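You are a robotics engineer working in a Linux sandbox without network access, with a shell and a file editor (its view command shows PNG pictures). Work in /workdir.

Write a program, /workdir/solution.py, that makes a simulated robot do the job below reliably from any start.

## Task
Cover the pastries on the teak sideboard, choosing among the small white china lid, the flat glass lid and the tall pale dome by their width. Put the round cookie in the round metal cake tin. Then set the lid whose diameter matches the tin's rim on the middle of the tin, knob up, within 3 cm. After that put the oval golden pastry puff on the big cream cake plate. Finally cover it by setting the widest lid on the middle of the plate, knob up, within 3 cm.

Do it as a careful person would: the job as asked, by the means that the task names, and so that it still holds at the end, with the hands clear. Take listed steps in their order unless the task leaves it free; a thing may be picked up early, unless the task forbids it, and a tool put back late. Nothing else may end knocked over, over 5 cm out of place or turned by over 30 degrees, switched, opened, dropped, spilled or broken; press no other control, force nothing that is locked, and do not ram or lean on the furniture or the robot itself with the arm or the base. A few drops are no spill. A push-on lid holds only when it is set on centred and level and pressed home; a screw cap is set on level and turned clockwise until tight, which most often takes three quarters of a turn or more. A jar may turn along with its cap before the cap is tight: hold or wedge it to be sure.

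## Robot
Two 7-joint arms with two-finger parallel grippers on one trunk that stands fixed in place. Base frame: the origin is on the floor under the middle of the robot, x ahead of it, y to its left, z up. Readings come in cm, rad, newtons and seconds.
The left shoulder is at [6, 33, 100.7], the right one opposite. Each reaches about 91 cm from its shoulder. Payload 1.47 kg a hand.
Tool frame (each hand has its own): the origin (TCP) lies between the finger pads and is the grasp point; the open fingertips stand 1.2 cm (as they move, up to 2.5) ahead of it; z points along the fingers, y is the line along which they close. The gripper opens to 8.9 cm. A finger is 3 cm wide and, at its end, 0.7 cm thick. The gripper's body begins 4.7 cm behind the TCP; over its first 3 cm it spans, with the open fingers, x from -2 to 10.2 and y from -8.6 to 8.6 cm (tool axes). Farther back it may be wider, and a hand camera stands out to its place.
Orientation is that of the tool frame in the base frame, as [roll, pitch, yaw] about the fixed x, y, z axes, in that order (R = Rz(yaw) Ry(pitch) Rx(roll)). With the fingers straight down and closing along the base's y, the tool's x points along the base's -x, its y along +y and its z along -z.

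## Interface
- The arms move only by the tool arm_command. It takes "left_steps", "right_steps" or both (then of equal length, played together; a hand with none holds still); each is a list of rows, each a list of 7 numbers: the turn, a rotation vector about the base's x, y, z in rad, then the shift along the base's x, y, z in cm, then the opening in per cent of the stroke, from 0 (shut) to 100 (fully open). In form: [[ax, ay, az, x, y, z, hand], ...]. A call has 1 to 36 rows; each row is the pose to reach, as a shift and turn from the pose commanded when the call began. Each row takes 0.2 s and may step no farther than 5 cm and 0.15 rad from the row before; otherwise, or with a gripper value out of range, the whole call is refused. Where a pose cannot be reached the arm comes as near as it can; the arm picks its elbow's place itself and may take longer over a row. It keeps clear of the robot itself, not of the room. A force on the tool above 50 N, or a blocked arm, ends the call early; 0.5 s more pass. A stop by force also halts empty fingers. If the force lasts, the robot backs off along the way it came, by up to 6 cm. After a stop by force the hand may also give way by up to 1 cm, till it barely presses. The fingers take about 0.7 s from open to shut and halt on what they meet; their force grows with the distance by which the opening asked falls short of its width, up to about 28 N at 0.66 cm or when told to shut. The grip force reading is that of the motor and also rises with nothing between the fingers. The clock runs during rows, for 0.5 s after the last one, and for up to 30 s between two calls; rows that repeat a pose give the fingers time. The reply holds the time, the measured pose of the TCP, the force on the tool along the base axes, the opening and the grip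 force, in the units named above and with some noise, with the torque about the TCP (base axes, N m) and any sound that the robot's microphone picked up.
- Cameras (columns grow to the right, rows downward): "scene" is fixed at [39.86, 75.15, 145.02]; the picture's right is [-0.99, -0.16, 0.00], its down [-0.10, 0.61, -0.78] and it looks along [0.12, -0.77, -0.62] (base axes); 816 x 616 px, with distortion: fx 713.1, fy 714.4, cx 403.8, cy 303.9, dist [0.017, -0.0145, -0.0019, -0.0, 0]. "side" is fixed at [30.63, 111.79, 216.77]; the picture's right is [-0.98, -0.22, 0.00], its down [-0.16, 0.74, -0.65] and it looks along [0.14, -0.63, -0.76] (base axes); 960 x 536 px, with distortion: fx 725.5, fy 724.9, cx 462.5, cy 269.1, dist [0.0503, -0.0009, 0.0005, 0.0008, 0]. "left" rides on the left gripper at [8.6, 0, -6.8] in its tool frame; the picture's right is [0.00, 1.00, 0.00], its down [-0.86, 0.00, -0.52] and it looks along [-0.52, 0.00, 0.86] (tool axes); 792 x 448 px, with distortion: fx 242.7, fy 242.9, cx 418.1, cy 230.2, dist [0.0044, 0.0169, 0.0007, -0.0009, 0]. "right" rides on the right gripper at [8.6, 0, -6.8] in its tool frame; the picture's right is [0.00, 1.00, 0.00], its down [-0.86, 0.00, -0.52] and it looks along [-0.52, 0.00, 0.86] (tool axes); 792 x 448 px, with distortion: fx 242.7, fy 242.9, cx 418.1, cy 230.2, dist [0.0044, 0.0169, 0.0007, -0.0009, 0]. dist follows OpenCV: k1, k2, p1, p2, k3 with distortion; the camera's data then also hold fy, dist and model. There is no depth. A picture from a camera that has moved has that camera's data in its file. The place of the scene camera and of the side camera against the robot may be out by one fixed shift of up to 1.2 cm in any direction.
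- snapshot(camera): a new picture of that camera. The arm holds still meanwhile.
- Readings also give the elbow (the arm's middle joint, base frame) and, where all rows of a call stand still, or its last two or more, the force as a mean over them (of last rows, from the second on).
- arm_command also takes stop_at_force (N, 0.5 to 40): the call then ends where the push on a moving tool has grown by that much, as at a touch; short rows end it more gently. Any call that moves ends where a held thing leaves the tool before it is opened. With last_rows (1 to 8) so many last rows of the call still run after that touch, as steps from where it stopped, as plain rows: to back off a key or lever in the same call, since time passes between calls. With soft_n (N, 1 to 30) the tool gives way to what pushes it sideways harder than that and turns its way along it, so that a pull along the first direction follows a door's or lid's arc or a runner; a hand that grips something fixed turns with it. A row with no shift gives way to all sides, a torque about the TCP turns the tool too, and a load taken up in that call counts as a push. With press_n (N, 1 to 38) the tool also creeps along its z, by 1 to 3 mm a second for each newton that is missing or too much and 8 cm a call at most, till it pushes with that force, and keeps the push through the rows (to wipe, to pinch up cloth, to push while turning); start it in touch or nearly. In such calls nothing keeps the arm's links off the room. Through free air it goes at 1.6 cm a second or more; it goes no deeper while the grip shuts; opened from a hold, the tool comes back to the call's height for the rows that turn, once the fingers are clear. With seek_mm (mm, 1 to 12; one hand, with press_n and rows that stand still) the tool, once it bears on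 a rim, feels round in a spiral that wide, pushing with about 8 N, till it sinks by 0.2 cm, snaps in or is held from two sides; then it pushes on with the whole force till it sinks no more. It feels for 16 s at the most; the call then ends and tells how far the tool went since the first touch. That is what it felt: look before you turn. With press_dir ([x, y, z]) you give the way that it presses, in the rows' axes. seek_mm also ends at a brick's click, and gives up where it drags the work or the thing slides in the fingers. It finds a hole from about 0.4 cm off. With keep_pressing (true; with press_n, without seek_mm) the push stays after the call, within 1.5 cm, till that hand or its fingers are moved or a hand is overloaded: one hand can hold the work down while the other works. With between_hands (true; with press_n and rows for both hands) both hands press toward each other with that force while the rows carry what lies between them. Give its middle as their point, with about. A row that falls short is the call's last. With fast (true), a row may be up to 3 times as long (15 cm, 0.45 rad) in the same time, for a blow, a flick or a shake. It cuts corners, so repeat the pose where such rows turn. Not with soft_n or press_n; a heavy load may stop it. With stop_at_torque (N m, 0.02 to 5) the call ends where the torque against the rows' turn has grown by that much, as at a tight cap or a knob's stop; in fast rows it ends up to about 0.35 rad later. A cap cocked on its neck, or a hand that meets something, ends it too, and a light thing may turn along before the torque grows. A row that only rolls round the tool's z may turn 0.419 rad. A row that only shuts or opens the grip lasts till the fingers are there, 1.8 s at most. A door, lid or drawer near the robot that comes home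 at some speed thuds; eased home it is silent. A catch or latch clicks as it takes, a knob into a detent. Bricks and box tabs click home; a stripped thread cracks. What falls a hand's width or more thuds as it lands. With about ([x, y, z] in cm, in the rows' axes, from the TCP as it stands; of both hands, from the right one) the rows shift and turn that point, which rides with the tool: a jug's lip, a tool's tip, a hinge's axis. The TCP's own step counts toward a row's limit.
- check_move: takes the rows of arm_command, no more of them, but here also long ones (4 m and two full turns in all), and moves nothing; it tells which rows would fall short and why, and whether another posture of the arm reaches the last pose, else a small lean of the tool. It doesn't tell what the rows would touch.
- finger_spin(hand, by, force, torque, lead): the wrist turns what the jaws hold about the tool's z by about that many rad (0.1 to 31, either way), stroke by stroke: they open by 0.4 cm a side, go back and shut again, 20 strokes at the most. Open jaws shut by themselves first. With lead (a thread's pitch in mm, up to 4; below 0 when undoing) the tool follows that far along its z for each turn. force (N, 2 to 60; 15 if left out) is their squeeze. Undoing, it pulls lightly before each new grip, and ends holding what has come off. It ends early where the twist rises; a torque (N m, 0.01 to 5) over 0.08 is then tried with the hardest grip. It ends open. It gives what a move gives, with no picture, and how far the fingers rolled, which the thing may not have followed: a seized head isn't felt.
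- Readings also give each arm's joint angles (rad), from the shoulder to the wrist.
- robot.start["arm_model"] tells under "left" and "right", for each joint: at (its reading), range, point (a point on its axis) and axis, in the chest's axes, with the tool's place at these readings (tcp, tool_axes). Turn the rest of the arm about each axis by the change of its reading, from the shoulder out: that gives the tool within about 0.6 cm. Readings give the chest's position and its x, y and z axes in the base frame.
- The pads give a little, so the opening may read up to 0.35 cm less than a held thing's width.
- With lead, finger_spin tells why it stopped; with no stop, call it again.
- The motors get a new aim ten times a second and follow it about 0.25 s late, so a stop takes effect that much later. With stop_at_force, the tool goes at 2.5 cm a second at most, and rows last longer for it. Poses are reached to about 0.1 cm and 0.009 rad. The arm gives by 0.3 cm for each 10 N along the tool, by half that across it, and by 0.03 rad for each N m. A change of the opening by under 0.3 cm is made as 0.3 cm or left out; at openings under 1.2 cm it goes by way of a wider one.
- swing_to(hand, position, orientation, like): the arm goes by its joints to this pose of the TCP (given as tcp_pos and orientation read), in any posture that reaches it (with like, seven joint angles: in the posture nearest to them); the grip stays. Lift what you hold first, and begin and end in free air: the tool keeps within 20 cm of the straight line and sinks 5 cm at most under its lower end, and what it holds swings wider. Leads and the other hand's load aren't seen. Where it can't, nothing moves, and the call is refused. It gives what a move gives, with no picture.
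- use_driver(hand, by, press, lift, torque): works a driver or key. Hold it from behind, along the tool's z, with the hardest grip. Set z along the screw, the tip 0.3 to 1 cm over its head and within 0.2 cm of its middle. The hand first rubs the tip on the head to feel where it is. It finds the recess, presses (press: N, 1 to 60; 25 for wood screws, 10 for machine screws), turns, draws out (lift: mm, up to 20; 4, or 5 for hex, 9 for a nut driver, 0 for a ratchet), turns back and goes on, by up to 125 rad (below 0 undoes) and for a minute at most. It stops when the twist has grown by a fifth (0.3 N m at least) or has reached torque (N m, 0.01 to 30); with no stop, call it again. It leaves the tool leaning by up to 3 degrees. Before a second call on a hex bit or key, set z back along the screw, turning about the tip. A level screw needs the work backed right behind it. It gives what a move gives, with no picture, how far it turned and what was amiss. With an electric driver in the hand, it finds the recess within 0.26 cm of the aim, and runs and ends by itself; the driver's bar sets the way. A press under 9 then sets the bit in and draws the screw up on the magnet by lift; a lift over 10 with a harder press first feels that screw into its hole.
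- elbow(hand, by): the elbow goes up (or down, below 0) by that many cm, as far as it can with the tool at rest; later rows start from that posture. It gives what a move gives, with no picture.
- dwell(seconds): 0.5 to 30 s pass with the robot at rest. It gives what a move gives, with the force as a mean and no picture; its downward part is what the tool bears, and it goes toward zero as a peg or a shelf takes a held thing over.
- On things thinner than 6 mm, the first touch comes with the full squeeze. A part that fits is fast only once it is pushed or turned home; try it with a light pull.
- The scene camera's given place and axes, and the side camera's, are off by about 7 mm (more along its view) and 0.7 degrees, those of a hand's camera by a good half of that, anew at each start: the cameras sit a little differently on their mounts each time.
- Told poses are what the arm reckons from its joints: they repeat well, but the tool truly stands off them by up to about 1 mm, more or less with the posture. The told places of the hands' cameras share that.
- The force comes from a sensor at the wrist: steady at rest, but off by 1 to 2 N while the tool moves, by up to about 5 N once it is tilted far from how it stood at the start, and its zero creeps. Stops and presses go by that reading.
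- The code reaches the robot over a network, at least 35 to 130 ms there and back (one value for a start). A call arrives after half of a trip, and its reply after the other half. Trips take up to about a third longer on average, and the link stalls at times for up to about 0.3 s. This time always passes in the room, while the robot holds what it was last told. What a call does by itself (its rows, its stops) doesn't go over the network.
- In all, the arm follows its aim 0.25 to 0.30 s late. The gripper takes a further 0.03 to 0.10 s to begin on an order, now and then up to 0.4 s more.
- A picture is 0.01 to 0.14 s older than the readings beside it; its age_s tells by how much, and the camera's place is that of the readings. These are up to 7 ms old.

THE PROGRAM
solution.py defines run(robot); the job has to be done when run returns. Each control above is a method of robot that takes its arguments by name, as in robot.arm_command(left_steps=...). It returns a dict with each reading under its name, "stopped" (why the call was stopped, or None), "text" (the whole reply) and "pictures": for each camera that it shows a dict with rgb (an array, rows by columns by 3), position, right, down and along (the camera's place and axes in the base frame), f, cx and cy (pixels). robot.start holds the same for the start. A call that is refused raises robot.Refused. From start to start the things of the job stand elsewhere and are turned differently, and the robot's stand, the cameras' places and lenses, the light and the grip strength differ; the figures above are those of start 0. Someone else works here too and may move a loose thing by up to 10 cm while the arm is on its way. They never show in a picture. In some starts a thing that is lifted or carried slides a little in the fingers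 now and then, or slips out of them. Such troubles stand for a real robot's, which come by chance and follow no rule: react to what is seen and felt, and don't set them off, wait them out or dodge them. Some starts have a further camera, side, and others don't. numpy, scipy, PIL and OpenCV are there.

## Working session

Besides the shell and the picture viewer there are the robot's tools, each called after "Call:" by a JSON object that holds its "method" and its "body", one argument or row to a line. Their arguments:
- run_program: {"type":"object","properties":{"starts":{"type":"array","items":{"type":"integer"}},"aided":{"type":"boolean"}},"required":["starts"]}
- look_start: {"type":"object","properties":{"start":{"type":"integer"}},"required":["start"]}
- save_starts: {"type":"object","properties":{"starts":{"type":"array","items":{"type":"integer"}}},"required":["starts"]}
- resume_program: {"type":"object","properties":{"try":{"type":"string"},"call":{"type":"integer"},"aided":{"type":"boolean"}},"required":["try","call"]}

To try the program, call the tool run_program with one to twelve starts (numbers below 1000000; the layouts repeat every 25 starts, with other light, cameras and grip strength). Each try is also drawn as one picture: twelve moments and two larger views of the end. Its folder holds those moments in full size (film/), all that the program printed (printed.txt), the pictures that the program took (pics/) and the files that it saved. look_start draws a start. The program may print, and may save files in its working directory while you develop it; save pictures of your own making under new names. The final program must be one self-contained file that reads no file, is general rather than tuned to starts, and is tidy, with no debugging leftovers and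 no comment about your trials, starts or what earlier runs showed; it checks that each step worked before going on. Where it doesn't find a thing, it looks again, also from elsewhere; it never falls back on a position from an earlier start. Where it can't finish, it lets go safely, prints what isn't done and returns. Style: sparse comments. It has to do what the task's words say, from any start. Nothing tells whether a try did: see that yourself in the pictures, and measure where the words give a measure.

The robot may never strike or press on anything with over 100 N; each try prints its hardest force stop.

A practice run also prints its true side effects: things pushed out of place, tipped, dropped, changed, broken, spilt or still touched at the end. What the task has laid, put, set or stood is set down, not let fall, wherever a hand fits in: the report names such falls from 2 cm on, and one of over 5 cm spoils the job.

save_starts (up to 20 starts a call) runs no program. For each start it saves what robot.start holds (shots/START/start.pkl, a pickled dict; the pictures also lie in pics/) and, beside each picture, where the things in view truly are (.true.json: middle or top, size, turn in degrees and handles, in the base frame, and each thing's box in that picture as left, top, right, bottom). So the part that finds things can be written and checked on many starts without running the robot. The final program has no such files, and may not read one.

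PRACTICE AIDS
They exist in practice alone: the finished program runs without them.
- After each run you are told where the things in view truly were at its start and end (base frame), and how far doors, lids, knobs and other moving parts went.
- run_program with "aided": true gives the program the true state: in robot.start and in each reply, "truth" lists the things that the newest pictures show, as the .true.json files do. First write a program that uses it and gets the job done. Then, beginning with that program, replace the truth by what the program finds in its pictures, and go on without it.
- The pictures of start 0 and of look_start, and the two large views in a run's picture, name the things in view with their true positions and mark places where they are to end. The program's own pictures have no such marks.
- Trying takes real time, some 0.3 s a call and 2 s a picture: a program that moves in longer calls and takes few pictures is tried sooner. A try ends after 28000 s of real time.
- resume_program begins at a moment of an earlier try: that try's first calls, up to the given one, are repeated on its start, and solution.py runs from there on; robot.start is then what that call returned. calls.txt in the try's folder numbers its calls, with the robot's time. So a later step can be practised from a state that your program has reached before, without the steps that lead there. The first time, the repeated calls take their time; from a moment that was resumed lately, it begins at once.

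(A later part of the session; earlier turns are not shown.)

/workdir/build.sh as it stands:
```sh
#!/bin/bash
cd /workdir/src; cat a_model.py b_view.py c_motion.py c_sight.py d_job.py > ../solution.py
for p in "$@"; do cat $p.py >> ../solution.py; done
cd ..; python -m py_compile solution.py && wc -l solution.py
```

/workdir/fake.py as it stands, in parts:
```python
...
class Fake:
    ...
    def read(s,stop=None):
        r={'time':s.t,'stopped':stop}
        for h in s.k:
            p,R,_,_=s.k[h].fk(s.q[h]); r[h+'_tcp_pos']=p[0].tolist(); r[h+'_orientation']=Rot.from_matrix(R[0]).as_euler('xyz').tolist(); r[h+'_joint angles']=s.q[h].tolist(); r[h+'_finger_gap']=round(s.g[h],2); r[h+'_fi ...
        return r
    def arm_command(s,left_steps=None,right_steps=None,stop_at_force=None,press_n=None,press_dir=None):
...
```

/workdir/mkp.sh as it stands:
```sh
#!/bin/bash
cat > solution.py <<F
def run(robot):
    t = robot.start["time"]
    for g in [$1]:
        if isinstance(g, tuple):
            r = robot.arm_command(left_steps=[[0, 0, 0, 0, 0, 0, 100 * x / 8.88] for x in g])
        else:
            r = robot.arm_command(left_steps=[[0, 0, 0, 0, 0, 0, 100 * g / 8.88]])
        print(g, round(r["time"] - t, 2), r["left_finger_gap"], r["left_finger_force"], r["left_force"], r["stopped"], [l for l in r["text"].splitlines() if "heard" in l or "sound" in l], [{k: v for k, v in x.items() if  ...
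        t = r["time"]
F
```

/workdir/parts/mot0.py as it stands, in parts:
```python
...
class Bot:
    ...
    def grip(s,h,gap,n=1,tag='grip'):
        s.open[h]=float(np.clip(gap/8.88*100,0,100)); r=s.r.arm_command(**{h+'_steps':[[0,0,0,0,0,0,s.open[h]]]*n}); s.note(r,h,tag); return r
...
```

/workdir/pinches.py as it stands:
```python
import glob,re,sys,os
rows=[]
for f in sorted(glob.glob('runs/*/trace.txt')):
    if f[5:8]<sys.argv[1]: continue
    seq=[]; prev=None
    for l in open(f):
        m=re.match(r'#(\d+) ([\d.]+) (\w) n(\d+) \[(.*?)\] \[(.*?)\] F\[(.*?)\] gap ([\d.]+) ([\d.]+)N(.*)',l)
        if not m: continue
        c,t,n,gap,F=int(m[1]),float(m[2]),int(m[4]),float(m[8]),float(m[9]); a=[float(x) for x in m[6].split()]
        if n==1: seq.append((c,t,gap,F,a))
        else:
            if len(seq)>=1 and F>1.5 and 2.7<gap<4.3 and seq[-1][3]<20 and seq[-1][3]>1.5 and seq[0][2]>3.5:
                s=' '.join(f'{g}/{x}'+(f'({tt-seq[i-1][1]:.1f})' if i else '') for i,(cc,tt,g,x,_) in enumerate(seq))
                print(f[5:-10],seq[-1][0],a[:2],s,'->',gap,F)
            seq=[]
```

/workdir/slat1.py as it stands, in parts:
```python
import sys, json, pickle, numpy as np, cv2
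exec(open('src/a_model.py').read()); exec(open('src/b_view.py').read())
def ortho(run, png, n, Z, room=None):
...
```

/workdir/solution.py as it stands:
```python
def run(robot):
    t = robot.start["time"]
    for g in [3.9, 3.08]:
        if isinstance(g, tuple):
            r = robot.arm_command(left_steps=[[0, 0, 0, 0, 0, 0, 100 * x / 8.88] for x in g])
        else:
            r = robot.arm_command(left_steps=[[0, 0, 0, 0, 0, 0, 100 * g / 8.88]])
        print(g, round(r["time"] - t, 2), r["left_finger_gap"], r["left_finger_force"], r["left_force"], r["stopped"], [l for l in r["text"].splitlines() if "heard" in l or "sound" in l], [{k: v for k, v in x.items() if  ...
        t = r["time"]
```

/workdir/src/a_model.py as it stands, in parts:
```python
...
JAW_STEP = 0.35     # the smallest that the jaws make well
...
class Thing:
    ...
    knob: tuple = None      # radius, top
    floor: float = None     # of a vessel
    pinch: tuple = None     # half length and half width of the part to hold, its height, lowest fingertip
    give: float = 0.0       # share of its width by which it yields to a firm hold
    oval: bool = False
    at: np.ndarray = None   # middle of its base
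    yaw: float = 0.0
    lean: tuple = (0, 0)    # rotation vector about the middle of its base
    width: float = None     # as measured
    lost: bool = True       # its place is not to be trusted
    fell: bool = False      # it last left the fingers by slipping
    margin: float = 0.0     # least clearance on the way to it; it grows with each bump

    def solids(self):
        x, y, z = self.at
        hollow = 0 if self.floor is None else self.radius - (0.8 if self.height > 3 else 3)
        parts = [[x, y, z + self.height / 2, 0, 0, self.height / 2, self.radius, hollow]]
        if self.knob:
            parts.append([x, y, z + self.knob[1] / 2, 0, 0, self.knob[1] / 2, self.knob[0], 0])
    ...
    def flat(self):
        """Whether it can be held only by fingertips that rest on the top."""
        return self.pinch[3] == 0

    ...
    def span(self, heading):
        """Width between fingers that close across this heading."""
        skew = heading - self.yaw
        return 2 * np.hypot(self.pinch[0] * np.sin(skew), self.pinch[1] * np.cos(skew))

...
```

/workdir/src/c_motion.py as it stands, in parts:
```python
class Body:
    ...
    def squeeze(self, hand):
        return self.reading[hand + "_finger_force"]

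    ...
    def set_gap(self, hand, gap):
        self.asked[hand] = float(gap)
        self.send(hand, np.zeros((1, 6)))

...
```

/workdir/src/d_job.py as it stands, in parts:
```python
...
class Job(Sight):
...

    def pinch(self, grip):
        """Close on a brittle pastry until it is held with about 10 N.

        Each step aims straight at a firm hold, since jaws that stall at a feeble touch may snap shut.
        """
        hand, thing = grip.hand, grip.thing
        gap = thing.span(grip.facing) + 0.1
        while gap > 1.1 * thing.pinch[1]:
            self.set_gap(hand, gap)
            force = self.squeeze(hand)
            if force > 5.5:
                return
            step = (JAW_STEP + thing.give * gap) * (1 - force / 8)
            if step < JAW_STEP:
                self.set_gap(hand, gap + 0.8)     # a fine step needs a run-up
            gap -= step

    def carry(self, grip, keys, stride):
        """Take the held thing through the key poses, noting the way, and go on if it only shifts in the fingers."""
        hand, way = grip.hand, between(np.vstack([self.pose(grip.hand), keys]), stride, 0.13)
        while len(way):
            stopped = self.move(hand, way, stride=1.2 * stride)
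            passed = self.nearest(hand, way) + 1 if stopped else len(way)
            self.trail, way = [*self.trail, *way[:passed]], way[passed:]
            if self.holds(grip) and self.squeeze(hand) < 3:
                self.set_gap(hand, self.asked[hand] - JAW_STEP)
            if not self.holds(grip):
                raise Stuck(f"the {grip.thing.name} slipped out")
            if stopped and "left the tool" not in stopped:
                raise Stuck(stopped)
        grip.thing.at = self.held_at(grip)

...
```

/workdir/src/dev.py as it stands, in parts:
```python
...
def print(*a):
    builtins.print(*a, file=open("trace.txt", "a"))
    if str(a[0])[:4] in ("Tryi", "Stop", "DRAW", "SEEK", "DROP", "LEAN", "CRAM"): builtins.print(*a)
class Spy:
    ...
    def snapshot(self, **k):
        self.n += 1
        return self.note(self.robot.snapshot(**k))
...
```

Call:
{"method": "resume_program", "body": {
  "try": "106_start7221",
  "call": 113
}}

```text
start 7221: the program ran to its end; ended at 169 s after 2 calls; force stops 0; side effects: curry puff is still touched; picture: runs/114_start7221/film.png
truly, at the start (base frame, cm): cashew cookie middle [52.6, -20.1, 83.4], turned -178.0 degrees; round cake tin middle [54.0, -5.0, 86.0], turned -90.0 degrees; glass pot lid middle [74.0, -4.0, 85.2], turned -90.0 degrees; curry puff middle [51.7, -30.4, 84.3], turned 166.0 degrees; cake plate middle [58.0, 20.0, 83.9], turned -90.0 degrees; cake dome middle [67.7, -24.0, 89.5], turned -90.0 degrees; china mug lid middle [47.0, 37.0, 84.5], turned -90.0 degrees
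truly, at the end (base frame, cm): cashew cookie middle [54.0, -2.2, 83.7], turned 180.0 degrees; round cake tin middle [53.9, -2.0, 86.0], turned -90.0 degrees; glass pot lid middle [53.9, -1.9, 91.2], turned -89.0 degrees; curry puff middle [47.4, -20.5, 84.3], turned 169.0 degrees; cake plate middle [58.0, 20.0, 83.9], turned -90.0 degrees; cake dome middle [67.7, -24.0, 89.5], turned -90.0 degrees; big black oven door middle [43.0, -62.4, 103.1], turned to 0.0 degrees (shut 0.0, open 88.0); pink towel middle [51.4, -66.0, 117.3], its own corners [[40.9, -33.8, 103.7], [42.0, -100.9, 104.9], [72.2, -98.2, 113.3], [72.1, -34.3, 113.0]], 69% lying open; teak sideboard eighth door middle [42.0, -17.1, 45.7], turned to 0.0 degrees (shut 0.0, open 100.0)
truly, parts that move: big black oven door turns from 0 (shut) to 88 (open) degrees: 0 at the start, 0 to 0 on the way, 0 at the end; teak sideboard eighth door turns from 0 (shut) to 100 (open) degrees: 0 at the start, 0 to 0 on the way, 0 at the end
3.9 1.0 3.88 0.1 [0.5, 0.3, 0.5] None [] []
2.94 1.6 3.24 11.3 [0.5, 0.4, 0.6] None [] []
```

```bash
cd /workdir; ./mkp.sh "3.9, 3.08"
```

```text
(no output)
```

Call:
{"method": "resume_program", "body": {
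  "try": "106_start7221",
  "call": 113
}}

```text
start 7221: the program ran to its end; ended at 168 s after 2 calls; force stops 0; side effects: curry puff is still touched; picture: runs/115_start7221/film.png
truly, at the start (base frame, cm): cashew cookie middle [52.6, -20.1, 83.4], turned -178.0 degrees; round cake tin middle [54.0, -5.0, 86.0], turned -90.0 degrees; glass pot lid middle [74.0, -4.0, 85.2], turned -90.0 degrees; curry puff middle [51.7, -30.4, 84.3], turned 166.0 degrees; cake plate middle [58.0, 20.0, 83.9], turned -90.0 degrees; cake dome middle [67.7, -24.0, 89.5], turned -90.0 degrees; china mug lid middle [47.0, 37.0, 84.5], turned -90.0 degrees
truly, at the end (base frame, cm): cashew cookie middle [54.0, -2.2, 83.7], turned 180.0 degrees; round cake tin middle [53.9, -2.0, 86.0], turned -90.0 degrees; glass pot lid middle [53.9, -1.9, 91.2], turned -89.0 degrees; curry puff middle [47.4, -20.5, 84.3], turned 169.0 degrees; cake plate middle [58.0, 20.0, 83.9], turned -90.0 degrees; cake dome middle [67.7, -24.0, 89.5], turned -90.0 degrees; big black oven door middle [43.0, -62.4, 103.1], turned to 0.0 degrees (shut 0.0, open 88.0); pink towel middle [51.4, -66.0, 117.3], its own corners [[40.9, -33.8, 103.7], [42.0, -100.9, 104.9], [72.2, -98.2, 113.3], [72.1, -34.3, 113.0]], 69% lying open; teak sideboard eighth door middle [42.0, -17.1, 45.7], turned to 0.0 degrees (shut 0.0, open 100.0)
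truly, parts that move: big black oven door turns from 0 (shut) to 88 (open) degrees: 0 at the start, 0 to 0 on the way, 0 at the end; teak sideboard eighth door turns from 0 (shut) to 100 (open) degrees: 0 at the start, 0 to 0 on the way, 0 at the end
3.9 1.0 3.88 0.1 [0.5, 0.3, 0.5] None [] []
3.08 1.2 3.32 8.6 [0.4, 0.4, 0.7] None [] []
```

```bash
cd /workdir; ./mkp.sh "3.9, 4.03, 2.94"
```

```text
(no output)
```

Call:
{"method": "resume_program", "body": {
  "try": "106_start7221",
  "call": 113
}}

```text
start 7221: the program ran to its end; ended at 169 s after 3 calls; force stops 0; side effects: curry puff is still touched; picture: runs/116_start7221/film.png
truly, at the start (base frame, cm): cashew cookie middle [52.6, -20.1, 83.4], turned -178.0 degrees; round cake tin middle [54.0, -5.0, 86.0], turned -90.0 degrees; glass pot lid middle [74.0, -4.0, 85.2], turned -90.0 degrees; curry puff middle [51.7, -30.4, 84.3], turned 166.0 degrees; cake plate middle [58.0, 20.0, 83.9], turned -90.0 degrees; cake dome middle [67.7, -24.0, 89.5], turned -90.0 degrees; china mug lid middle [47.0, 37.0, 84.5], turned -90.0 degrees
truly, at the end (base frame, cm): cashew cookie middle [54.0, -2.2, 83.7], turned 180.0 degrees; round cake tin middle [53.9, -2.0, 86.0], turned -90.0 degrees; glass pot lid middle [53.9, -1.9, 91.2], turned -89.0 degrees; curry puff middle [47.4, -20.5, 84.3], turned 169.0 degrees; cake plate middle [58.0, 20.0, 83.9], turned -90.0 degrees; cake dome middle [67.7, -24.0, 89.5], turned -90.0 degrees; big black oven door middle [43.0, -62.4, 103.1], turned to 0.0 degrees (shut 0.0, open 88.0); pink towel middle [51.4, -66.0, 117.3], its own corners [[40.9, -33.8, 103.7], [42.0, -100.9, 104.9], [72.2, -98.2, 113.3], [72.1, -34.3, 113.0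]], 69% lying open; teak sideboard eighth door middle [42.0, -17.1, 45.7], turned to 0.0 degrees (shut 0.0, open 100.0)
truly, parts that move: big black oven door turns from 0 (shut) to 88 (open) degrees: 0 at the start, 0 to 0 on the way, 0 at the end; teak sideboard eighth door turns from 0 (shut) to 100 (open) degrees: 0 at the start, 0 to 0 on the way, 0 at the end
3.9 1.0 3.88 0.1 [0.5, 0.3, 0.5] None [] []
4.03 0.8 3.88 0.0 [0.5, 0.4, 0.4] None [] []
2.94 1.6 3.24 11.7 [0.5, 0.4, 0.6] None [] []
```

```bash
cd /workdir; ./mkp.sh "3.9, 3.227, 2.877"
```

```text
(no output)
```

Call:
{"method": "resume_program", "body": {
  "try": "106_start7221",
  "call": 113
}}

```text
start 7221: the program ran to its end; ended at 170 s after 3 calls; force stops 0; side effects: curry puff broken; curry puff is still touched; picture: runs/117_start7221/film.png
truly, at the start (base frame, cm): cashew cookie middle [52.6, -20.1, 83.4], turned -178.0 degrees; round cake tin middle [54.0, -5.0, 86.0], turned -90.0 degrees; glass pot lid middle [74.0, -4.0, 85.2], turned -90.0 degrees; curry puff middle [51.7, -30.4, 84.3], turned 166.0 degrees; cake plate middle [58.0, 20.0, 83.9], turned -90.0 degrees; cake dome middle [67.7, -24.0, 89.5], turned -90.0 degrees; china mug lid middle [47.0, 37.0, 84.5], turned -90.0 degrees
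truly, at the end (base frame, cm): cashew cookie middle [54.0, -2.2, 83.7], turned 180.0 degrees; round cake tin middle [53.9, -2.0, 86.0], turned -90.0 degrees; glass pot lid middle [53.9, -1.9, 91.2], turned -89.0 degrees; curry puff middle [47.4, -20.5, 84.3], turned 169.0 degrees; cake plate middle [58.0, 20.0, 83.9], turned -90.0 degrees; cake dome middle [67.7, -24.0, 89.5], turned -90.0 degrees; big black oven door middle [43.0, -62.4, 103.1], turned to 0.0 degrees (shut 0.0, open 88.0); pink towel middle [51.4, -66.0, 117.3], its own corners [[40.9, -33.8, 103.7], [42.0, -100.9, 104.9], [72.2, -98.2, 113.3], [72.1, -34.3, 113.0]], 69% lying open; teak sideboard eighth door middle [42.0, -17.1, 45.7], turned to 0.0 degrees (shut 0.0, open 100.0)
truly, parts that move: big black oven door turns from 0 (shut) to 88 (open) degrees: 0 at the start, 0 to 0 on the way, 0 at the end; teak sideboard eighth door turns from 0 (shut) to 100 (open) degrees: 0 at the start, 0 to 0 on the way, 0 at the end
3.9 1.0 3.88 0.1 [0.5, 0.3, 0.5] None [] []
3.227 1.0 3.4 3.8 [0.5, 0.6, 0.8] None [] []
2.877 1.6 3.16 9.9 [0.5, 0.4, 0.7] None [] []
```

```bash
cd /workdir; ./mkp.sh "3.9, 3.227, 4.03, (2.94, 2.94), (2.94, 2.94), (2.94, 2.94)"
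```

```text
(no output)
```

Call:
{"method": "resume_program", "body": {
  "try": "106_start7221",
  "call": 113
}}

```text
start 7221: the program ran to its end; ended at 173 s after 6 calls; force stops 0; side effects: curry puff broken; curry puff is still touched; picture: runs/118_start7221/film.png
truly, at the start (base frame, cm): cashew cookie middle [52.6, -20.1, 83.4], turned -178.0 degrees; round cake tin middle [54.0, -5.0, 86.0], turned -90.0 degrees; glass pot lid middle [74.0, -4.0, 85.2], turned -90.0 degrees; curry puff middle [51.7, -30.4, 84.3], turned 166.0 degrees; cake plate middle [58.0, 20.0, 83.9], turned -90.0 degrees; cake dome middle [67.7, -24.0, 89.5], turned -90.0 degrees; china mug lid middle [47.0, 37.0, 84.5], turned -90.0 degrees
truly, at the end (base frame, cm): cashew cookie middle [54.0, -2.2, 83.7], turned 180.0 degrees; round cake tin middle [53.9, -2.0, 86.0], turned -90.0 degrees; glass pot lid middle [53.9, -1.9, 91.2], turned -89.0 degrees; curry puff middle [47.4, -20.5, 84.3], turned 169.0 degrees; cake plate middle [58.0, 20.0, 83.9], turned -90.0 degrees; cake dome middle [67.7, -24.0, 89.5], turned -90.0 degrees; big black oven door middle [43.0, -62.4, 103.1], turned to 0.0 degrees (shut 0.0, open 88.0); pink towel middle [51.4, -66.0, 117.3], its own corners [[40.9, -33.8, 103.7], [42.0, -100.9, 104.9], [72.2, -98.2, 113.3], [72.1, -34.3, 113.0]], 69% lying open; teak sideboard eighth door middle [42.0, -17.1, 45.7], turned to 0.0 degrees (shut 0.0, open 100.0)
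truly, parts that move: big black oven door turns from 0 (shut) to 88 (open) degrees: 0 at the start, 0 to 0 on the way, 0 at the end; teak sideboard eighth door turns from 0 (shut) to 100 (open) degrees: 0 at the start, 0 to 0 on the way, 0 at the end
3.9 1.0 3.88 0.1 [0.5, 0.3, 0.5] None [] []
3.227 1.0 3.4 3.8 [0.5, 0.6, 0.8] None [] []
4.03 1.0 4.04 0.1 [0.5, 0.3, 0.5] None [] []
(2.94, 2.94) 1.8 3.2 7.0 [0.5, 0.3, 0.5] None [] []
(2.94, 2.94) 1.0 3.2 7.3 [0.6, 0.4, 0.5] None [] []
(2.94, 2.94) 1.0 3.2 7.2 [0.5, 0.3, 0.5] None [] []
```

```bash
cd /workdir; grep -E "^#12[0-6] " runs/106_start7212/trace.txt | cut -c1-120; cat > mkp.sh <<'E'
#!/bin/bash
H=${2:-left}
cat > solution.py <<F
def run(robot):
    t = robot.start["time"]
    for g in [$1]:
        r = robot.arm_command(${H}_steps=[[0, 0, 0, 0, 0, 0, 100 * x / 8.88] for x in (g if isinstance(g, tuple) else [g])])
        print(g if not isinstance(g, tuple) else (g[0], len(g), g[-1]), round(r["time"] - t, 2), r["${H}_finger_gap"], r["${H}_finger_force"], r["stopped"], [l for l in r["text"].splitlines() if "heard" in l or "sound" in l])
        t = r["time"]
F
E
```

```text
#123 176.1 r n1 [ 49.02 -25.3   86.25] [  7.  33. -81.] F[-0.3, 0.1, 0.7] gap 3.92 0.0N   [ 1.86  0.79 -1.49  2.37  0.3 
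#124 177.1 r n1 [ 49.02 -25.3   86.27] [  7.  33. -81.] F[-0.3, 0.1, 0.9] gap 3.59 9.4N   [ 1.86  0.79 -1.49  2.37  0.3 
#125 178.3 r n3 [ 49.05 -25.25  87.42] [  7.  33. -81.] F[-0.5, 0.0, 0.5] gap 3.59 9.7N   [ 1.89  0.79 -1.52  2.35  0.29
#126 180.3 r n7 [ 53.59 -23.28  88.78] [  7.  33. -81.] F[-0.9, 0.0, -0.1] gap 3.59 10.0N   [ 1.71  0.81 -1.43  2.16  0.
```

```bash
cd /workdir; ./mkp.sh "3.9, 3.22, (3.22,)*36, 4.0, 3.22, 4.0, 3.22, 4.0, 3.1, (3.1,)*36, 4.0, 3.22, 4.0, 2.95, (2.95,)*36, 4.0, 3.22, 4.0, 3.22, 4.5" right
```

```text
(no output)
```

Call:
{"method": "resume_program", "body": {
  "try": "106_start7212",
  "call": 122
}}

```text
start 7212: the program ran to its end; ended at 217 s after 20 calls; force stops 0; side effects: none; picture: runs/119_start7212/film.png
truly, at the start (base frame, cm): cashew cookie middle [55.9, -22.0, 83.4], turned -104.0 degrees; round cake tin middle [59.0, -5.0, 86.0], turned -90.0 degrees; glass pot lid middle [79.0, -4.0, 85.2], turned -90.0 degrees; curry puff middle [49.3, -25.7, 84.3], turned -80.0 degrees; cake plate middle [63.0, 20.0, 83.9], turned -90.0 degrees; cake dome middle [72.7, -24.0, 89.5], turned -90.0 degrees; china mug lid middle [52.0, 37.0, 84.5], turned -90.0 degrees
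truly, at the end (base frame, cm): cashew cookie middle [59.2, -4.7, 83.7], turned -37.0 degrees; round cake tin middle [59.0, -5.0, 86.0], turned -90.0 degrees; glass pot lid middle [59.2, -4.9, 91.2], turned -111.0 degrees; curry puff middle [49.4, -25.8, 84.3], turned -77.0 degrees; cake plate middle [63.0, 20.0, 83.9], turned -90.0 degrees; cake dome middle [72.7, -24.0, 89.5], turned -90.0 degrees; thai tea box middle [57.9, -29.1, 52.1], turned -97.0 degrees; thai tea box middle [58.0, -15.4, 52.1], turned -82.0 degrees; china mug lid middle [52.0, 37.0, 84.5], turned -90.0 degrees; big black oven door middle [48.0, -62.3, 103.1], turned to 0.0 degrees (shut 0.0, open 88.0); teak sideboard eighth door middle [47.0, -17.1, 45.7], turned to 0.0 degrees (shut 0.0, open 100.0); drinking glass middle [61.0, 45.0, 88.8], turned -90.0 degrees; thai tea box middle [58.2, -2.1, 52.1], turned -82.0 degrees
truly, parts that move: big black oven door turns from 0 (shut) to 88 (open) degrees: 0 at the start, 0 to 0 on the way, 0 at the end; back blind slat turns from -2 (shut) to 70 (open) degrees: 0 at the start, 0 to 0 on the way, 0 at the end; back blind slat turns from -2 (shut) to 70 (open) degrees: 0 at the start, 0 to 0 on the way, 0 at the end; teak sideboard eighth door turns from 0 (shut) to 100 (open) degrees: 0 at the start, 0 to 0 on the way, 0 at the end
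3.9 1.1 3.92 0.0 None []
3.22 1.5 3.59 10.2 None []
(3.22, 36, 3.22) 7.8 3.59 9.8 None []
4.0 1.0 4.0 0.1 None []
3.22 1.6 3.56 10.1 None []
4.0 1.0 4.0 0.1 None []
3.22 1.0 3.56 8.6 None []
4.0 1.3 4.0 0.1 None []
3.1 1.0 3.48 12.4 None []
(3.1, 36, 3.1) 7.8 3.48 11.8 None []
4.0 1.1 4.0 0.1 None []
3.22 1.0 3.51 7.8 None []
4.0 1.0 3.97 0.0 None []
2.95 1.5 3.35 13.2 None []
(2.95, 36, 2.95) 7.9 3.35 13.5 None []
4.0 1.0 3.97 0.0 None []
3.22 1.0 3.43 6.2 None []
4.0 1.0 4.0 0.1 None []
3.22 1.0 3.43 5.8 None []
4.5 1.0 4.48 0.1 None []
```

```bash
cd /workdir; cat > mkq.sh <<'E'
#!/bin/bash
H=${2:-left}
cat > solution.py <<F
def run(robot):
    s = 1
    for g in [$1]:
        if g < 0:
            s = -s
            r = robot.arm_command(${H}_steps=[[0, 0, 0, 0.06 * s, 0, 0, -100 * g / 8.88]]); t = r["time"]; out = [(0, r["${H}_finger_gap"], r["${H}_finger_force"])]
            for i in range(9):
                r = robot.snapshot(camera="$H"); out.append((round(r["time"] - t, 2), r.get("${H}_finger_gap"), r.get("${H}_finger_force")))
            print(g, out)
        else:
            r = robot.arm_command(${H}_steps=[[0, 0, 0, 0, 0, 0, 100 * g / 8.88]])
            print(g, r["${H}_finger_gap"], r["${H}_finger_force"], r["stopped"])
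F
E
chmod +x mkq.sh; ./mkq.sh "3.9, -3.227, 4.03, -2.94"
```

```text
(no output)
```

Call:
{"method": "resume_program", "body": {
  "try": "106_start7221",
  "call": 113
}}

```text
start 7221: the program crashed; ended at 168 s after 3 calls; force stops 0; side effects: curry puff is still touched; picture: runs/120_start7221/film.png
truly, at the start (base frame, cm): cashew cookie middle [52.6, -20.1, 83.4], turned -178.0 degrees; round cake tin middle [54.0, -5.0, 86.0], turned -90.0 degrees; glass pot lid middle [74.0, -4.0, 85.2], turned -90.0 degrees; curry puff middle [51.7, -30.4, 84.3], turned 166.0 degrees; cake plate middle [58.0, 20.0, 83.9], turned -90.0 degrees; cake dome middle [67.7, -24.0, 89.5], turned -90.0 degrees; china mug lid middle [47.0, 37.0, 84.5], turned -90.0 degrees
truly, at the end (base frame, cm): cashew cookie middle [54.0, -2.2, 83.7], turned 180.0 degrees; round cake tin middle [53.9, -2.0, 86.0], turned -90.0 degrees; glass pot lid middle [53.9, -1.9, 91.2], turned -89.0 degrees; curry puff middle [47.4, -20.5, 84.3], turned 169.0 degrees; cake plate middle [58.0, 20.0, 83.9], turned -90.0 degrees; cake dome middle [67.7, -24.0, 89.5], turned -90.0 degrees; big black oven door middle [43.0, -62.4, 103.1], turned to 0.0 degrees (shut 0.0, open 88.0); pink towel middle [51.4, -66.0, 117.3], its own corners [[40.9, -33.8, 103.7], [42.0, -100.9, 104.9], [72.2, -98.2, 113.3], [72.1, -34.3, 113.0]], 69% lying open; teak sideboard eighth door middle [42.0, -17.1, 45.7], turned to 0.0 degrees (shut 0.0, open 100.0)
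truly, parts that move: big black oven door turns from 0 (shut) to 88 (open) degrees: 0 at the start, 0 to 0 on the way, 0 at the end; teak sideboard eighth door turns from 0 (shut) to 100 (open) degrees: 0 at the start, 0 to 0 on the way, 0 at the end
3.9 3.88 0.1 None
Traceback (most recent call last):
  File "solution.py", line 8, in run
    r = robot.snapshot(camera="left"); out.append((round(r["time"] - t, 2), r.get("left_finger_gap"), r.get("left_finger_force")))
                                                         ~^^^^^^^^
KeyError: 'time'
```

```bash
cd /workdir; cat > mkp.sh <<'E'
#!/bin/bash
H=${2:-left}
cat > solution.py <<F
def run(robot):
    t = robot.start["time"]
    for g in [$1]:
        if isinstance(g, list):
            r = robot.arm_command(${H}_steps=[[0, 0, 0, *g[:3], 100 * g[3] / 8.88]])
        else:
            r = robot.arm_command(${H}_steps=[[0, 0, 0, 0, 0, 0, 100 * x / 8.88] for x in (g if isinstance(g, tuple) else [g])])
        print(g if not isinstance(g, tuple) else (g[0], len(g), g[-1]), round(r["time"] - t, 2), r["${H}_finger_gap"], r["${H}_finger_force"], r["${H}_tcp_pos"], r["${H}_force"], r["stopped"], [(x["centre"], x["yaw"], x["tilt"]) for x in r.get("truth") or [] if "puff" in x["name"]])
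        t = r["time"]
F
E
./mkp.sh "3.9, 3.236, 4.03, 3.236, 4.03, 3.55, 4.03, 3.236, 4.5"
```

```text
(no output)
```

Call:
{"method": "resume_program", "body": {
  "try": "106_start7221",
  "call": 88,
  "aided": true
}}

```text
start 7221: the program ran to its end; ended at 147 s after 9 calls; force stops 0; side effects: none; picture: runs/121_start7221/film.png
truly, at the start (base frame, cm): cashew cookie middle [52.6, -20.1, 83.4], turned -178.0 degrees; round cake tin middle [54.0, -5.0, 86.0], turned -90.0 degrees; glass pot lid middle [74.0, -4.0, 85.2], turned -90.0 degrees; curry puff middle [51.7, -30.4, 84.3], turned 166.0 degrees; cake plate middle [58.0, 20.0, 83.9], turned -90.0 degrees; cake dome middle [67.7, -24.0, 89.5], turned -90.0 degrees; china mug lid middle [47.0, 37.0, 84.5], turned -90.0 degrees
truly, at the end (base frame, cm): cashew cookie middle [54.0, -2.2, 83.7], turned 180.0 degrees; round cake tin middle [53.9, -2.0, 86.0], turned -90.0 degrees; glass pot lid middle [53.9, -1.9, 91.2], turned -89.0 degrees; curry puff middle [51.6, -30.5, 84.3], turned 161.0 degrees; cake plate middle [58.0, 20.0, 83.9], turned -90.0 degrees; cake dome middle [67.7, -24.0, 89.5], turned -90.0 degrees; big black oven door middle [43.0, -62.4, 103.1], turned to 0.0 degrees (shut 0.0, open 88.0); pink towel middle [51.4, -66.0, 117.3], its own corners [[40.9, -33.8, 103.7], [42.0, -100.9, 104.9], [72.2, -98.2, 113.3], [72.1, -34.3, 113.0]], 69% lying open; teak sideboard eighth door middle [42.0, -17.1, 45.7], turned to 0.0 degrees (shut 0.0, open 100.0)
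truly, parts that move: big black oven door turns from 0 (shut) to 88 (open) degrees: 0 at the start, 0 to 0 on the way, 0 at the end; back blind slat turns from -2 (shut) to 70 (open) degrees: 0 at the start, 0 to 0 on the way, 0 at the end; back blind slat turns from -2 (shut) to 70 (open) degrees: 0 at the start, 0 to 0 on the way, 0 at the end; teak sideboard eighth door turns from 0 (shut) to 100 (open) degrees: 0 at the start, 0 to 0 on the way, 0 at the end
3.9 1.8 3.92 0.1 [51.31, -29.89, 86.79] [0.7, 0.8, 0.5] None [([51.7, -30.5, 84.3], 165.0, 0)]
3.236 1.2 3.44 7.6 [51.3, -29.92, 86.92] [1.3, 0.3, 2.5] None [([51.6, -30.6, 84.3], 162.0, 3)]
4.03 1.2 4.0 0.1 [51.26, -29.9, 86.78] [0.8, 0.6, 0.6] None [([51.6, -30.5, 84.3], 162.0, 0)]
3.236 1.5 3.48 7.7 [51.27, -29.91, 86.82] [0.9, 0.6, 2.5] None [([51.6, -30.6, 84.3], 162.0, 2)]
4.03 1.0 4.04 0.0 [51.27, -29.88, 86.7] [0.8, 0.8, 0.4] None [([51.6, -30.5, 84.3], 162.0, 0)]
3.55 1.1 3.64 2.4 [51.28, -29.88, 86.74] [0.8, 0.8, 0.7] None [([51.6, -30.5, 84.3], 161.0, 0)]
4.03 1.0 4.0 0.0 [51.28, -29.88, 86.73] [0.7, 0.7, 0.3] None [([51.6, -30.5, 84.3], 161.0, 0)]
3.236 1.2 3.48 9.4 [51.28, -29.9, 86.74] [0.7, 0.6, 0.4] None [([51.6, -30.5, 84.3], 161.0, 0)]
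4.5 1.0 4.52 0.1 [51.28, -29.9, 86.74] [0.8, 0.7, 0.4] None [([51.6, -30.5, 84.3], 161.0, 0)]
```

```bash
cd /workdir; ./mkp.sh "3.9, 3.55, 4.03, 3.45, 4.03, 3.35, 4.03, 3.236, 4.5"
```

```text
(no output)
```

Call:
{"method": "resume_program", "body": {
  "try": "106_start7221",
  "call": 88,
  "aided": true
}}

```text
start 7221: the program ran to its end; ended at 148 s after 9 calls; force stops 0; side effects: curry puff broken; picture: runs/122_start7221/film.png
truly, at the start (base frame, cm): cashew cookie middle [52.6, -20.1, 83.4], turned -178.0 degrees; round cake tin middle [54.0, -5.0, 86.0], turned -90.0 degrees; glass pot lid middle [74.0, -4.0, 85.2], turned -90.0 degrees; curry puff middle [51.7, -30.4, 84.3], turned 166.0 degrees; cake plate middle [58.0, 20.0, 83.9], turned -90.0 degrees; cake dome middle [67.7, -24.0, 89.5], turned -90.0 degrees; china mug lid middle [47.0, 37.0, 84.5], turned -90.0 degrees
truly, at the end (base frame, cm): cashew cookie middle [54.0, -2.2, 83.7], turned 180.0 degrees; round cake tin middle [53.9, -2.0, 86.0], turned -90.0 degrees; glass pot lid middle [53.9, -1.9, 91.2], turned -89.0 degrees; curry puff middle [51.7, -30.5, 84.3], turned 160.0 degrees; cake plate middle [58.0, 20.0, 83.9], turned -90.0 degrees; cake dome middle [67.7, -24.0, 89.5], turned -90.0 degrees; big black oven door middle [43.0, -62.4, 103.1], turned to 0.0 degrees (shut 0.0, open 88.0); pink towel middle [51.4, -66.0, 117.3], its own corners [[40.9, -33.8, 103.7], [42.0, -100.9, 104.9], [72.2, -98.2, 113.3], [72.1, -34.3, 113.0]], 69% lying open; teak sideboard eighth door middle [42.0, -17.1, 45.7], turned to 0.0 degrees (shut 0.0, open 100.0)
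truly, parts that move: big black oven door turns from 0 (shut) to 88 (open) degrees: -0 at the start, -0 to -0 on the way, 0 at the end; teak sideboard eighth door turns from 0 (shut) to 100 (open) degrees: 0 at the start, 0 to 0 on the way, 0 at the end
3.9 1.8 3.92 0.2 [51.31, -29.89, 86.79] [0.7, 0.7, 0.5] None [([51.7, -30.5, 84.3], 165.0, 0)]
3.55 0.8 3.56 2.2 [51.32, -29.92, 86.9] [1.0, 0.2, 2.0] None [([51.6, -30.6, 84.3], 162.0, 3)]
4.03 1.0 4.04 0.0 [51.26, -29.88, 86.7] [0.7, 0.8, 0.0] None [([51.6, -30.6, 84.3], 162.0, 0)]
3.45 1.9 3.44 0.0 [51.26, -29.87, 86.73] [0.6, 0.8, 0.3] stopped in row 1 (left hand): the held thing left the tool; the commanded pose is now the measured one [([51.6, -30.5, 84.3], 160.0, 1)]
4.03 1.0 4.04 0.1 [51.26, -29.87, 86.73] [0.6, 0.8, 0.3] None [([51.6, -30.5, 84.3], 160.0, 1)]
3.35 1.1 3.36 0.7 [51.26, -29.87, 86.74] [0.7, 0.8, 0.3] None [([51.6, -30.5, 84.3], 160.0, 1)]
4.03 1.0 4.08 0.0 [51.26, -29.87, 86.73] [0.6, 0.7, 0.3] None [([51.6, -30.5, 84.3], 160.0, 1)]
3.236 1.7 3.2 0.1 [51.26, -29.87, 86.75] [0.6, 0.7, 0.3] stopped in row 1 (left hand): the held thing left the tool; the commanded pose is now the measured one [([51.7, -30.5, 84.3], 160.0, 2)]
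4.5 1.0 4.52 0.1 [51.26, -29.87, 86.75] [0.6, 0.8, 0.3] None [([51.7, -30.5, 84.3], 160.0, 2)]
```

```bash
cd /workdir; sed -e 's/2.7<gap<4.3/4.3<gap<5.3/; s/seq\[0\]\[2\]>3.5/seq[0][2]>4.7 and len(seq)>1/' pinches.py > pinchc.py; python pinchc.py 072
```

```text
072_start3035 17 [-0.0, 27.0] 6.48/0.2 5.0/0.5(2.1) 4.88/8.8(1.3) -> 4.88 8.5
072_start3035 70 [2.0, 57.0] 5.68/0.0 4.92/0.2(1.0) 4.41/9.3(1.5) -> 4.41 9.0
072_start4002 18 [0.0, -6.0] 6.48/0.1 5.0/1.3(2.7) 5.0/14.2(0.8) -> 5.0 13.9
072_start4004 18 [-0.0, -2.0] 6.48/0.2 5.0/0.0(2.8) 4.88/10.8(1.4) -> 4.88 10.4
072_start4009 29 [0.0, -17.0] 6.49/0.0 4.99/0.1(2.9) 4.84/4.7(1.5) 4.84/13.2(0.9) -> 4.84 12.6
072_start4009 51 [0.0, -18.0] 6.49/0.2 4.99/0.1(3.2) 4.88/5.2(1.4) 4.88/13.2(1.0) -> 4.88 13.0
072_start4010 18 [-0.0, 27.0] 6.47/0.1 5.0/0.6(2.7) 4.88/4.8(1.7) 4.88/13.9(1.6) -> 4.88 14.0
077_start5035 19 [0.0, 27.0] 6.47/0.1 5.02/0.4(2.8) 4.88/4.2(1.5) 5.41/0.1(1.0) 4.88/9.3(1.0) -> 4.88 10.1
084_start6110 17 [0.0, 27.0] 6.48/0.1 5.01/0.2(2.6) 4.83/8.5(1.6) -> 4.83 5.0
086_start6120 18 [0.0, 3.0] 6.48/0.1 5.0/0.5(2.9) 5.0/10.1(1.6) -> 5.0 9.4
092_start1 42 [-0.0, 1.0] 6.53/0.1 4.99/0.5(2.4) 4.96/8.4(0.8) -> 4.96 8.7
092_start14 51 [0.0, -1.0] 6.53/0.0 4.99/0.1(2.5) 4.84/4.3(1.7) 5.37/0.0(1.0) 4.84/10.4(1.1) -> 4.84 9.7
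092_start3 44 [-0.0, 1.0] 6.51/0.1 5.04/0.4(2.5) 4.84/4.3(1.3) 5.48/0.0(1.5) 4.84/9.1(1.0) -> 4.84 8.5
092_start6 43 [-0.0, 2.0] 6.53/0.0 4.99/0.1(2.8) 4.97/10.9(1.5) -> 4.97 10.7
095_start3035 25 [0.0, -7.0] 6.48/0.2 5.0/0.3(1.9) 4.85/6.4(1.5) -> 4.85 6.1
095_start410 23 [-0.0, -2.0] 6.48/0.0 5.0/0.1(2.6) 5.0/8.7(1.0) -> 5.0 8.6
095_start5035 49 [-0.0, -13.0] 6.47/0.2 5.02/0.8(2.5) 4.88/4.3(1.5) 5.41/0.0(1.0) 4.88/9.9(1.0) -> 4.88 10.1
095_start5035 90 [0.0, -2.0] 6.47/0.0 5.02/0.5(2.7) 4.88/4.8(1.5) 5.41/0.2(1.4) 4.88/7.3(1.0) -> 4.88 8.0
095_start6110 25 [0.0, -3.0] 6.48/0.1 5.01/0.7(2.6) 4.92/5.2(1.0) 5.4/0.1(1.1) 4.89/10.2(1.0) -> 4.89 10.2
102_start7023 30 [-0.0, 2.0] 6.49/0.2 5.03/0.4(2.7) 4.83/4.2(1.6) 5.41/0.9(1.0) 4.83/6.6(1.0) -> 4.83 7.0
102_start7023 88 [-7.0, 25.0] 6.94/0.0 6.26/5.3(1.1) 6.77/0.4(1.0) 5.92/5.1(1.2) 6.43/0.1(1.9) 5.58/3.6(1.0) 5.2/5.7(1.0) 5.2/5.4(0.8) 5.2/5.4(0.9) -> 5.0 2.7
102_start7035 24 [0.0, -3.0] 6.48/0.2 5.04/1.2(2.4) 5.8/0.1(1.4) 5.0/10.5(1.3) -> 5.0 9.8
102_start7085 45 [-0.0, -8.0] 6.47/0.3 5.02/0.5(2.5) 5.02/8.3(1.6) -> 5.02 8.1
102_start7085 85 [0.0, -1.0] 6.47/0.2 5.02/1.5(2.9) 5.81/0.1(1.0) 4.85/2.2(1.0) 5.51/0.2(1.1) 4.85/10.7(1.6) -> 4.85 10.1
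102_start7185 25 [-0.0, -6.0] 6.49/0.1 4.99/0.6(2.7) 4.84/3.6(1.6) 5.39/0.0(1.5) 4.84/9.8(1.0) -> 4.84 10.0
106_start7202 18 [-0.0, -6.0] 6.49/0.2 5.0/0.4(2.6) 5.0/10.2(1.5) -> 5.0 10.3
106_start7210 23 [-0.0, -2.0] 6.47/0.1 5.0/0.0(2.7) 5.0/10.4(1.5) -> 5.0 10.1
106_start7212 28 [0.0, 19.0] 6.48/0.0 5.0/0.7(2.8) 4.91/6.2(1.4) -> 4.91 5.7
106_start7212 53 [-0.0, 6.0] 6.51/0.0 5.05/0.3(2.8) 4.97/8.6(1.5) -> 4.97 9.4
106_start7219 18 [0.0, 18.0] 6.47/0.1 5.01/0.1(2.7) 4.84/6.4(1.6) -> 4.84 6.6
106_start7219 45 [0.0, 6.0] 6.47/0.0 5.01/0.3(2.8) 4.84/5.1(1.4) 5.4/0.0(1.1) 4.84/9.1(1.5) -> 4.84 9.6
106_start7221 18 [0.0, -3.0] 6.48/0.2 5.0/0.3(2.7) 4.84/8.0(1.6) -> 4.84 7.7
106_start7235 23 [-0.0, -6.0] 6.47/0.1 5.04/0.9(2.4) 4.91/5.7(1.5) -> 4.91 6.3
106_start7260 31 [0.0, -3.0] 6.47/0.1 5.03/0.8(2.6) 4.99/5.6(1.5) -> 4.99 5.7
106_start7285 23 [-0.0, -6.0] 6.48/0.1 4.99/0.1(3.0) 4.87/6.1(1.5) -> 4.87 5.5
106_start7310 23 [-0.0, -3.0] 6.49/0.2 5.04/0.7(3.1) 4.99/7.5(1.0) -> 4.99 7.4
106_start7335 26 [0.0, -2.0] 6.47/0.1 5.04/1.2(3.1) 5.84/0.0(1.0) 5.0/5.0(0.9) 5.53/0.0(0.8) 5.0/8.3(1.0) -> 5.0 7.8
106_start7360 45 [-0.0, -7.0] 6.48/0.3 5.04/1.0(2.6) 4.92/6.5(1.5) -> 4.92 5.7
106_start7385 23 [0.0, -2.0] 6.48/0.1 5.0/0.2(2.6) 5.0/10.6(1.5) -> 5.0 10.6
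```

```bash
cd /workdir; ./mkp.sh "*[3.92, 3.25]*5, *[3.92, 3.32]*5, *[3.92, 3.38]*5, *[3.92, 3.44]*5, *[3.92, 3.5]*5, *[3.92, 3.56]*4, 4.5" right; sed -i 's/^        print(g if/        if g < 3.9: print(g if/; s/, r\["right_tcp_pos"\], r\["right_force"\]//' solution.py; cat solution.py
```

```text
def run(robot):
    t = robot.start["time"]
    for g in [*[3.92, 3.25]*5, *[3.92, 3.32]*5, *[3.92, 3.38]*5, *[3.92, 3.44]*5, *[3.92, 3.5]*5, *[3.92, 3.56]*4, 4.5]:
        if isinstance(g, list):
            r = robot.arm_command(right_steps=[[0, 0, 0, *g[:3], 100 * g[3] / 8.88]])
        else:
            r = robot.arm_command(right_steps=[[0, 0, 0, 0, 0, 0, 100 * x / 8.88] for x in (g if isinstance(g, tuple) else [g])])
        if g < 3.9: print(g if not isinstance(g, tuple) else (g[0], len(g), g[-1]), round(r["time"] - t, 2), r["right_finger_gap"], r["right_finger_force"], r["stopped"], [(x["centre"], x["yaw"], x["tilt"]) for x in r.get("truth") or [] if "puff" in x["name"]])
        t = r["time"]
```

Call:
{"method": "resume_program", "body": {
  "try": "106_start7212",
  "call": 122
}}

```text
start 7212: the program ran to its end; ended at 238 s after 59 calls; force stops 0; side effects: none; picture: runs/123_start7212/film.png
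truly, at the start (base frame, cm): cashew cookie middle [55.9, -22.0, 83.4], turned -104.0 degrees; round cake tin middle [59.0, -5.0, 86.0], turned -90.0 degrees; glass pot lid middle [79.0, -4.0, 85.2], turned -90.0 degrees; curry puff middle [49.3, -25.7, 84.3], turned -80.0 degrees; cake plate middle [63.0, 20.0, 83.9], turned -90.0 degrees; cake dome middle [72.7, -24.0, 89.5], turned -90.0 degrees; china mug lid middle [52.0, 37.0, 84.5], turned -90.0 degrees
truly, at the end (base frame, cm): cashew cookie middle [59.2, -4.7, 83.7], turned -37.0 degrees; round cake tin middle [59.0, -5.0, 86.0], turned -90.0 degrees; glass pot lid middle [59.2, -4.9, 91.2], turned -111.0 degrees; curry puff middle [49.4, -25.8, 84.3], turned -78.0 degrees; cake plate middle [63.0, 20.0, 83.9], turned -90.0 degrees; cake dome middle [72.7, -24.0, 89.5], turned -90.0 degrees; china mug lid middle [52.0, 37.0, 84.5], turned -90.0 degrees; big black oven door middle [48.0, -62.3, 103.1], turned to 0.0 degrees (shut 0.0, open 88.0); teak sideboard eighth door middle [47.0, -17.1, 45.7], turned to 0.0 degrees (shut 0.0, open 100.0); drinking glass middle [61.0, 45.0, 88.8], turned -90.0 degrees
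truly, parts that move: big black oven door turns from 0 (shut) to 88 (open) degrees: 0 at the start, 0 to 0 on the way, 0 at the end; teak sideboard eighth door turns from 0 (shut) to 100 (open) degrees: 0 at the start, 0 to 0 on the way, 0 at the end
3.25 1.5 3.59 8.4 None []
3.25 1.0 3.56 10.2 None []
3.25 1.0 3.56 9.8 None []
3.25 1.0 3.56 9.8 None []
3.25 1.0 3.56 9.5 None []
3.32 1.1 3.59 7.2 None []
3.32 1.0 3.56 7.6 None []
3.32 1.0 3.56 7.3 None []
3.32 1.0 3.56 7.5 None []
3.32 1.0 3.59 7.0 None []
3.38 1.0 3.59 7.0 None []
3.38 1.1 3.59 6.3 None []
3.38 1.0 3.59 5.6 None []
3.38 1.0 3.59 5.3 None []
3.38 1.0 3.59 5.0 None []
3.44 1.0 3.65 3.8 None []
3.44 0.8 3.65 4.7 None []
3.44 1.0 3.59 5.7 None []
3.44 1.1 3.65 4.3 None []
3.44 1.0 3.65 4.8 None []
3.5 0.8 3.65 3.4 None []
3.5 0.8 3.67 3.8 None []
3.5 0.8 3.65 9.3 None []
3.5 1.3 3.65 4.1 None []
3.5 0.8 3.67 3.3 None []
3.56 1.4 3.67 3.2 None []
3.56 0.8 3.67 2.8 None []
3.56 1.4 3.67 3.1 None []
3.56 0.8 3.67 3.0 None []
```

```bash
cd /workdir; python - <<'E'
import re
p='src/d_job.py'; s=open(p).read()
old=s[s.index("    def pinch(self, grip):"):s.index("    def carry(self")]
new='''    def pinch(self, grip):
        """Close on a brittle pastry until it is held with about 10 N.

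        Each step aims straight at a firm hold, since jaws that stall at a feeble touch may snap shut and dent it.
        """
        hand, thing, half = grip.hand, grip.thing, grip.thing.pinch[1]
        gap = thing.span(grip.facing) * np.cos(grip.roll) - thing.dent + 0.1
        while gap > 1.1 * half:
            self.set_gap(hand, gap)
            force = self.squeeze(hand)
            if force > (5.5 if thing.flat() else 3.5):
                thing.dent = np.clip(2 * half - self.gap(hand) - force / 30, 0, thing.give * half)
                return
            step = (JAW_STEP + thing.give * gap) * (1 - force / 8)
            if step < JAW_STEP:
                self.set_gap(hand, gap + 0.8)     # a fine step needs a run-up
            gap -= step

'''
s=s.replace(old,new); open(p,'w').write(s)
p='src/a_model.py'; s=open(p).read()
s=s.replace('''    width: float = None     # as measured
''','''    width: float = None     # as measured
    dent: float = 0.0       # by which it was narrower than it should be when last held
''')
open(p,'w').write(s)
E
./build.sh dev aided_tail; cat src/aided_tail.py | head -50; cat fq.sh
```

```text
1437 solution.py


_plan = Job.plan_grip
def plan_grip(self, hand, posture, thing, goal, path, size):
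    t0 = time.process_time(); g, v = _plan(self, hand, posture, thing, goal, path, size)
    print(f"PLAN {thing.name} {hand}{'~' * bool(posture)} cost {v:.1f} hd {np.degrees(g.heading):.0f} tilt {np.degrees(g.tilt):.0f} roll {np.degrees(g.roll):.0f} swing {np.degrees(g.swing):.0f} shy {g.shy:.1f} short {g.short:.1f} aside {g.aside[:2]} span {g.span:.1f} skew {np.degrees(wrap(2 * (g.heading - thing.yaw)) / 2):.0f} V {np.array([p[0][:2] for p in path[1:3]]).ravel().round(1)} H {self.arch(thing, thing.at + path[-1][0], goal).round()} cpu {time.process_time() - t0:.2f}")
    if v > 40:
        keys = np.stack([posture[1] if posture else self.pose(hand), g.hover(), g.pose(thing.at), *g.drawn_out(), *self.way_over(g, g.drawn_out()[-1], thing.at + path[-1][0], goal)])[None]
        arm = self.arms[hand]; skip = between(keys[:, :2], 9, .5).shape[1] - 1; P = between(keys, 9, .5)
        fr, miss, _ = arm.follow(posture[0] if posture else self.joints(hand), P); mid, rad = arm.spheres([f[:, skip:] for f in fr], np.reshape(thing.opening(g.heading), (1, 1))); out = []
        for i, gp in enumerate(self.room.gaps(mid, self.solids(thing))):
            c = (outside(*gp) - rad)[0]; k = np.unravel_index(c.argmin(), c.shape)
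            if c.min() < 1.5: out.append(f"s{i}:{c.min():.1f}@{k[0]}/b{k[1]}")
        print("PLAN    binds", *out, "miss", miss[0, skip:].max().round(2), "@", miss[0, skip:].argmax(), "of", P.shape[1] - skip)
    return g, v
Job.plan_grip = plan_grip

_choose = Job.choose_grip
def choose_grip(self, thing, goal):
    g, v = _choose(self, thing, goal); print(f"CHOSE {thing.name} {g.hand[0]}{v:.0f}" + "~" * bool(g.posture) + "!" * bool(g.shaky())); return g, v
Job.choose_grip = choose_grip


_search = search
def search(cost, low, high, *a, **k):
    best, value = _search(cost, low, high, *a, **k)
    if cost.__qualname__.startswith("Body.swing"):
        L = dict(zip(cost.__code__.co_freevars, (c.cell_contents for c in cost.__closure__))); K = L["keys"](best[None]); way = between(K, .15, .25)[0]; arm, j = L["arm"], L["self"]
        mid, rad = arm.spheres(arm.forward(way), j.gap(L["hand"])); out = []
        for i, gp in enumerate(j.room.gaps(mid, L["solids"])):
            c = outside(*gp) - rad; k = np.unravel_index(c.argmin(), c.shape)
            if c.min() < 2: out.append(f"s{i}:{c.min():.1f}@{k[0]}/b{k[1]}")
        print(f"PLAN SWING {value:.0f}", K[0, 0].round(1), K[0, 3].round(1), len(way), *out)
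    return best, value


_strain = Body.strain
def strain(self, hand, keys, *a, **k):
    import sys
    v = _strain(self, hand, keys, *a, **k); f = sys._getframe(1)
    if f.f_code.co_name == "as_planned":
        c = f.f_locals["cost"]; print("CRAMPED" if v[0] > c + 30 else "recheck", f"{v[0]:.0f} of {c:.0f}")
    return v
Body.strain = strain
#!/bin/bash
export OMP_NUM_THREADS=1 OPENBLAS_NUM_THREADS=1
cd /workdir; python fake.py -q "$@" $(seq 0 12) > /tmp/f1.txt 2>&1 & python fake.py -q "$@" $(seq 13 24) > /tmp/f2.txt 2>&1; wait; cat /tmp/f1.txt /tmp/f2.txt | paste - - | sed 's/  */ /g; s/\t//; s/glass lid/gl/g; s/cookie/ck/g; s/[(),'"'"']/ /g; s/  */ /g'
```

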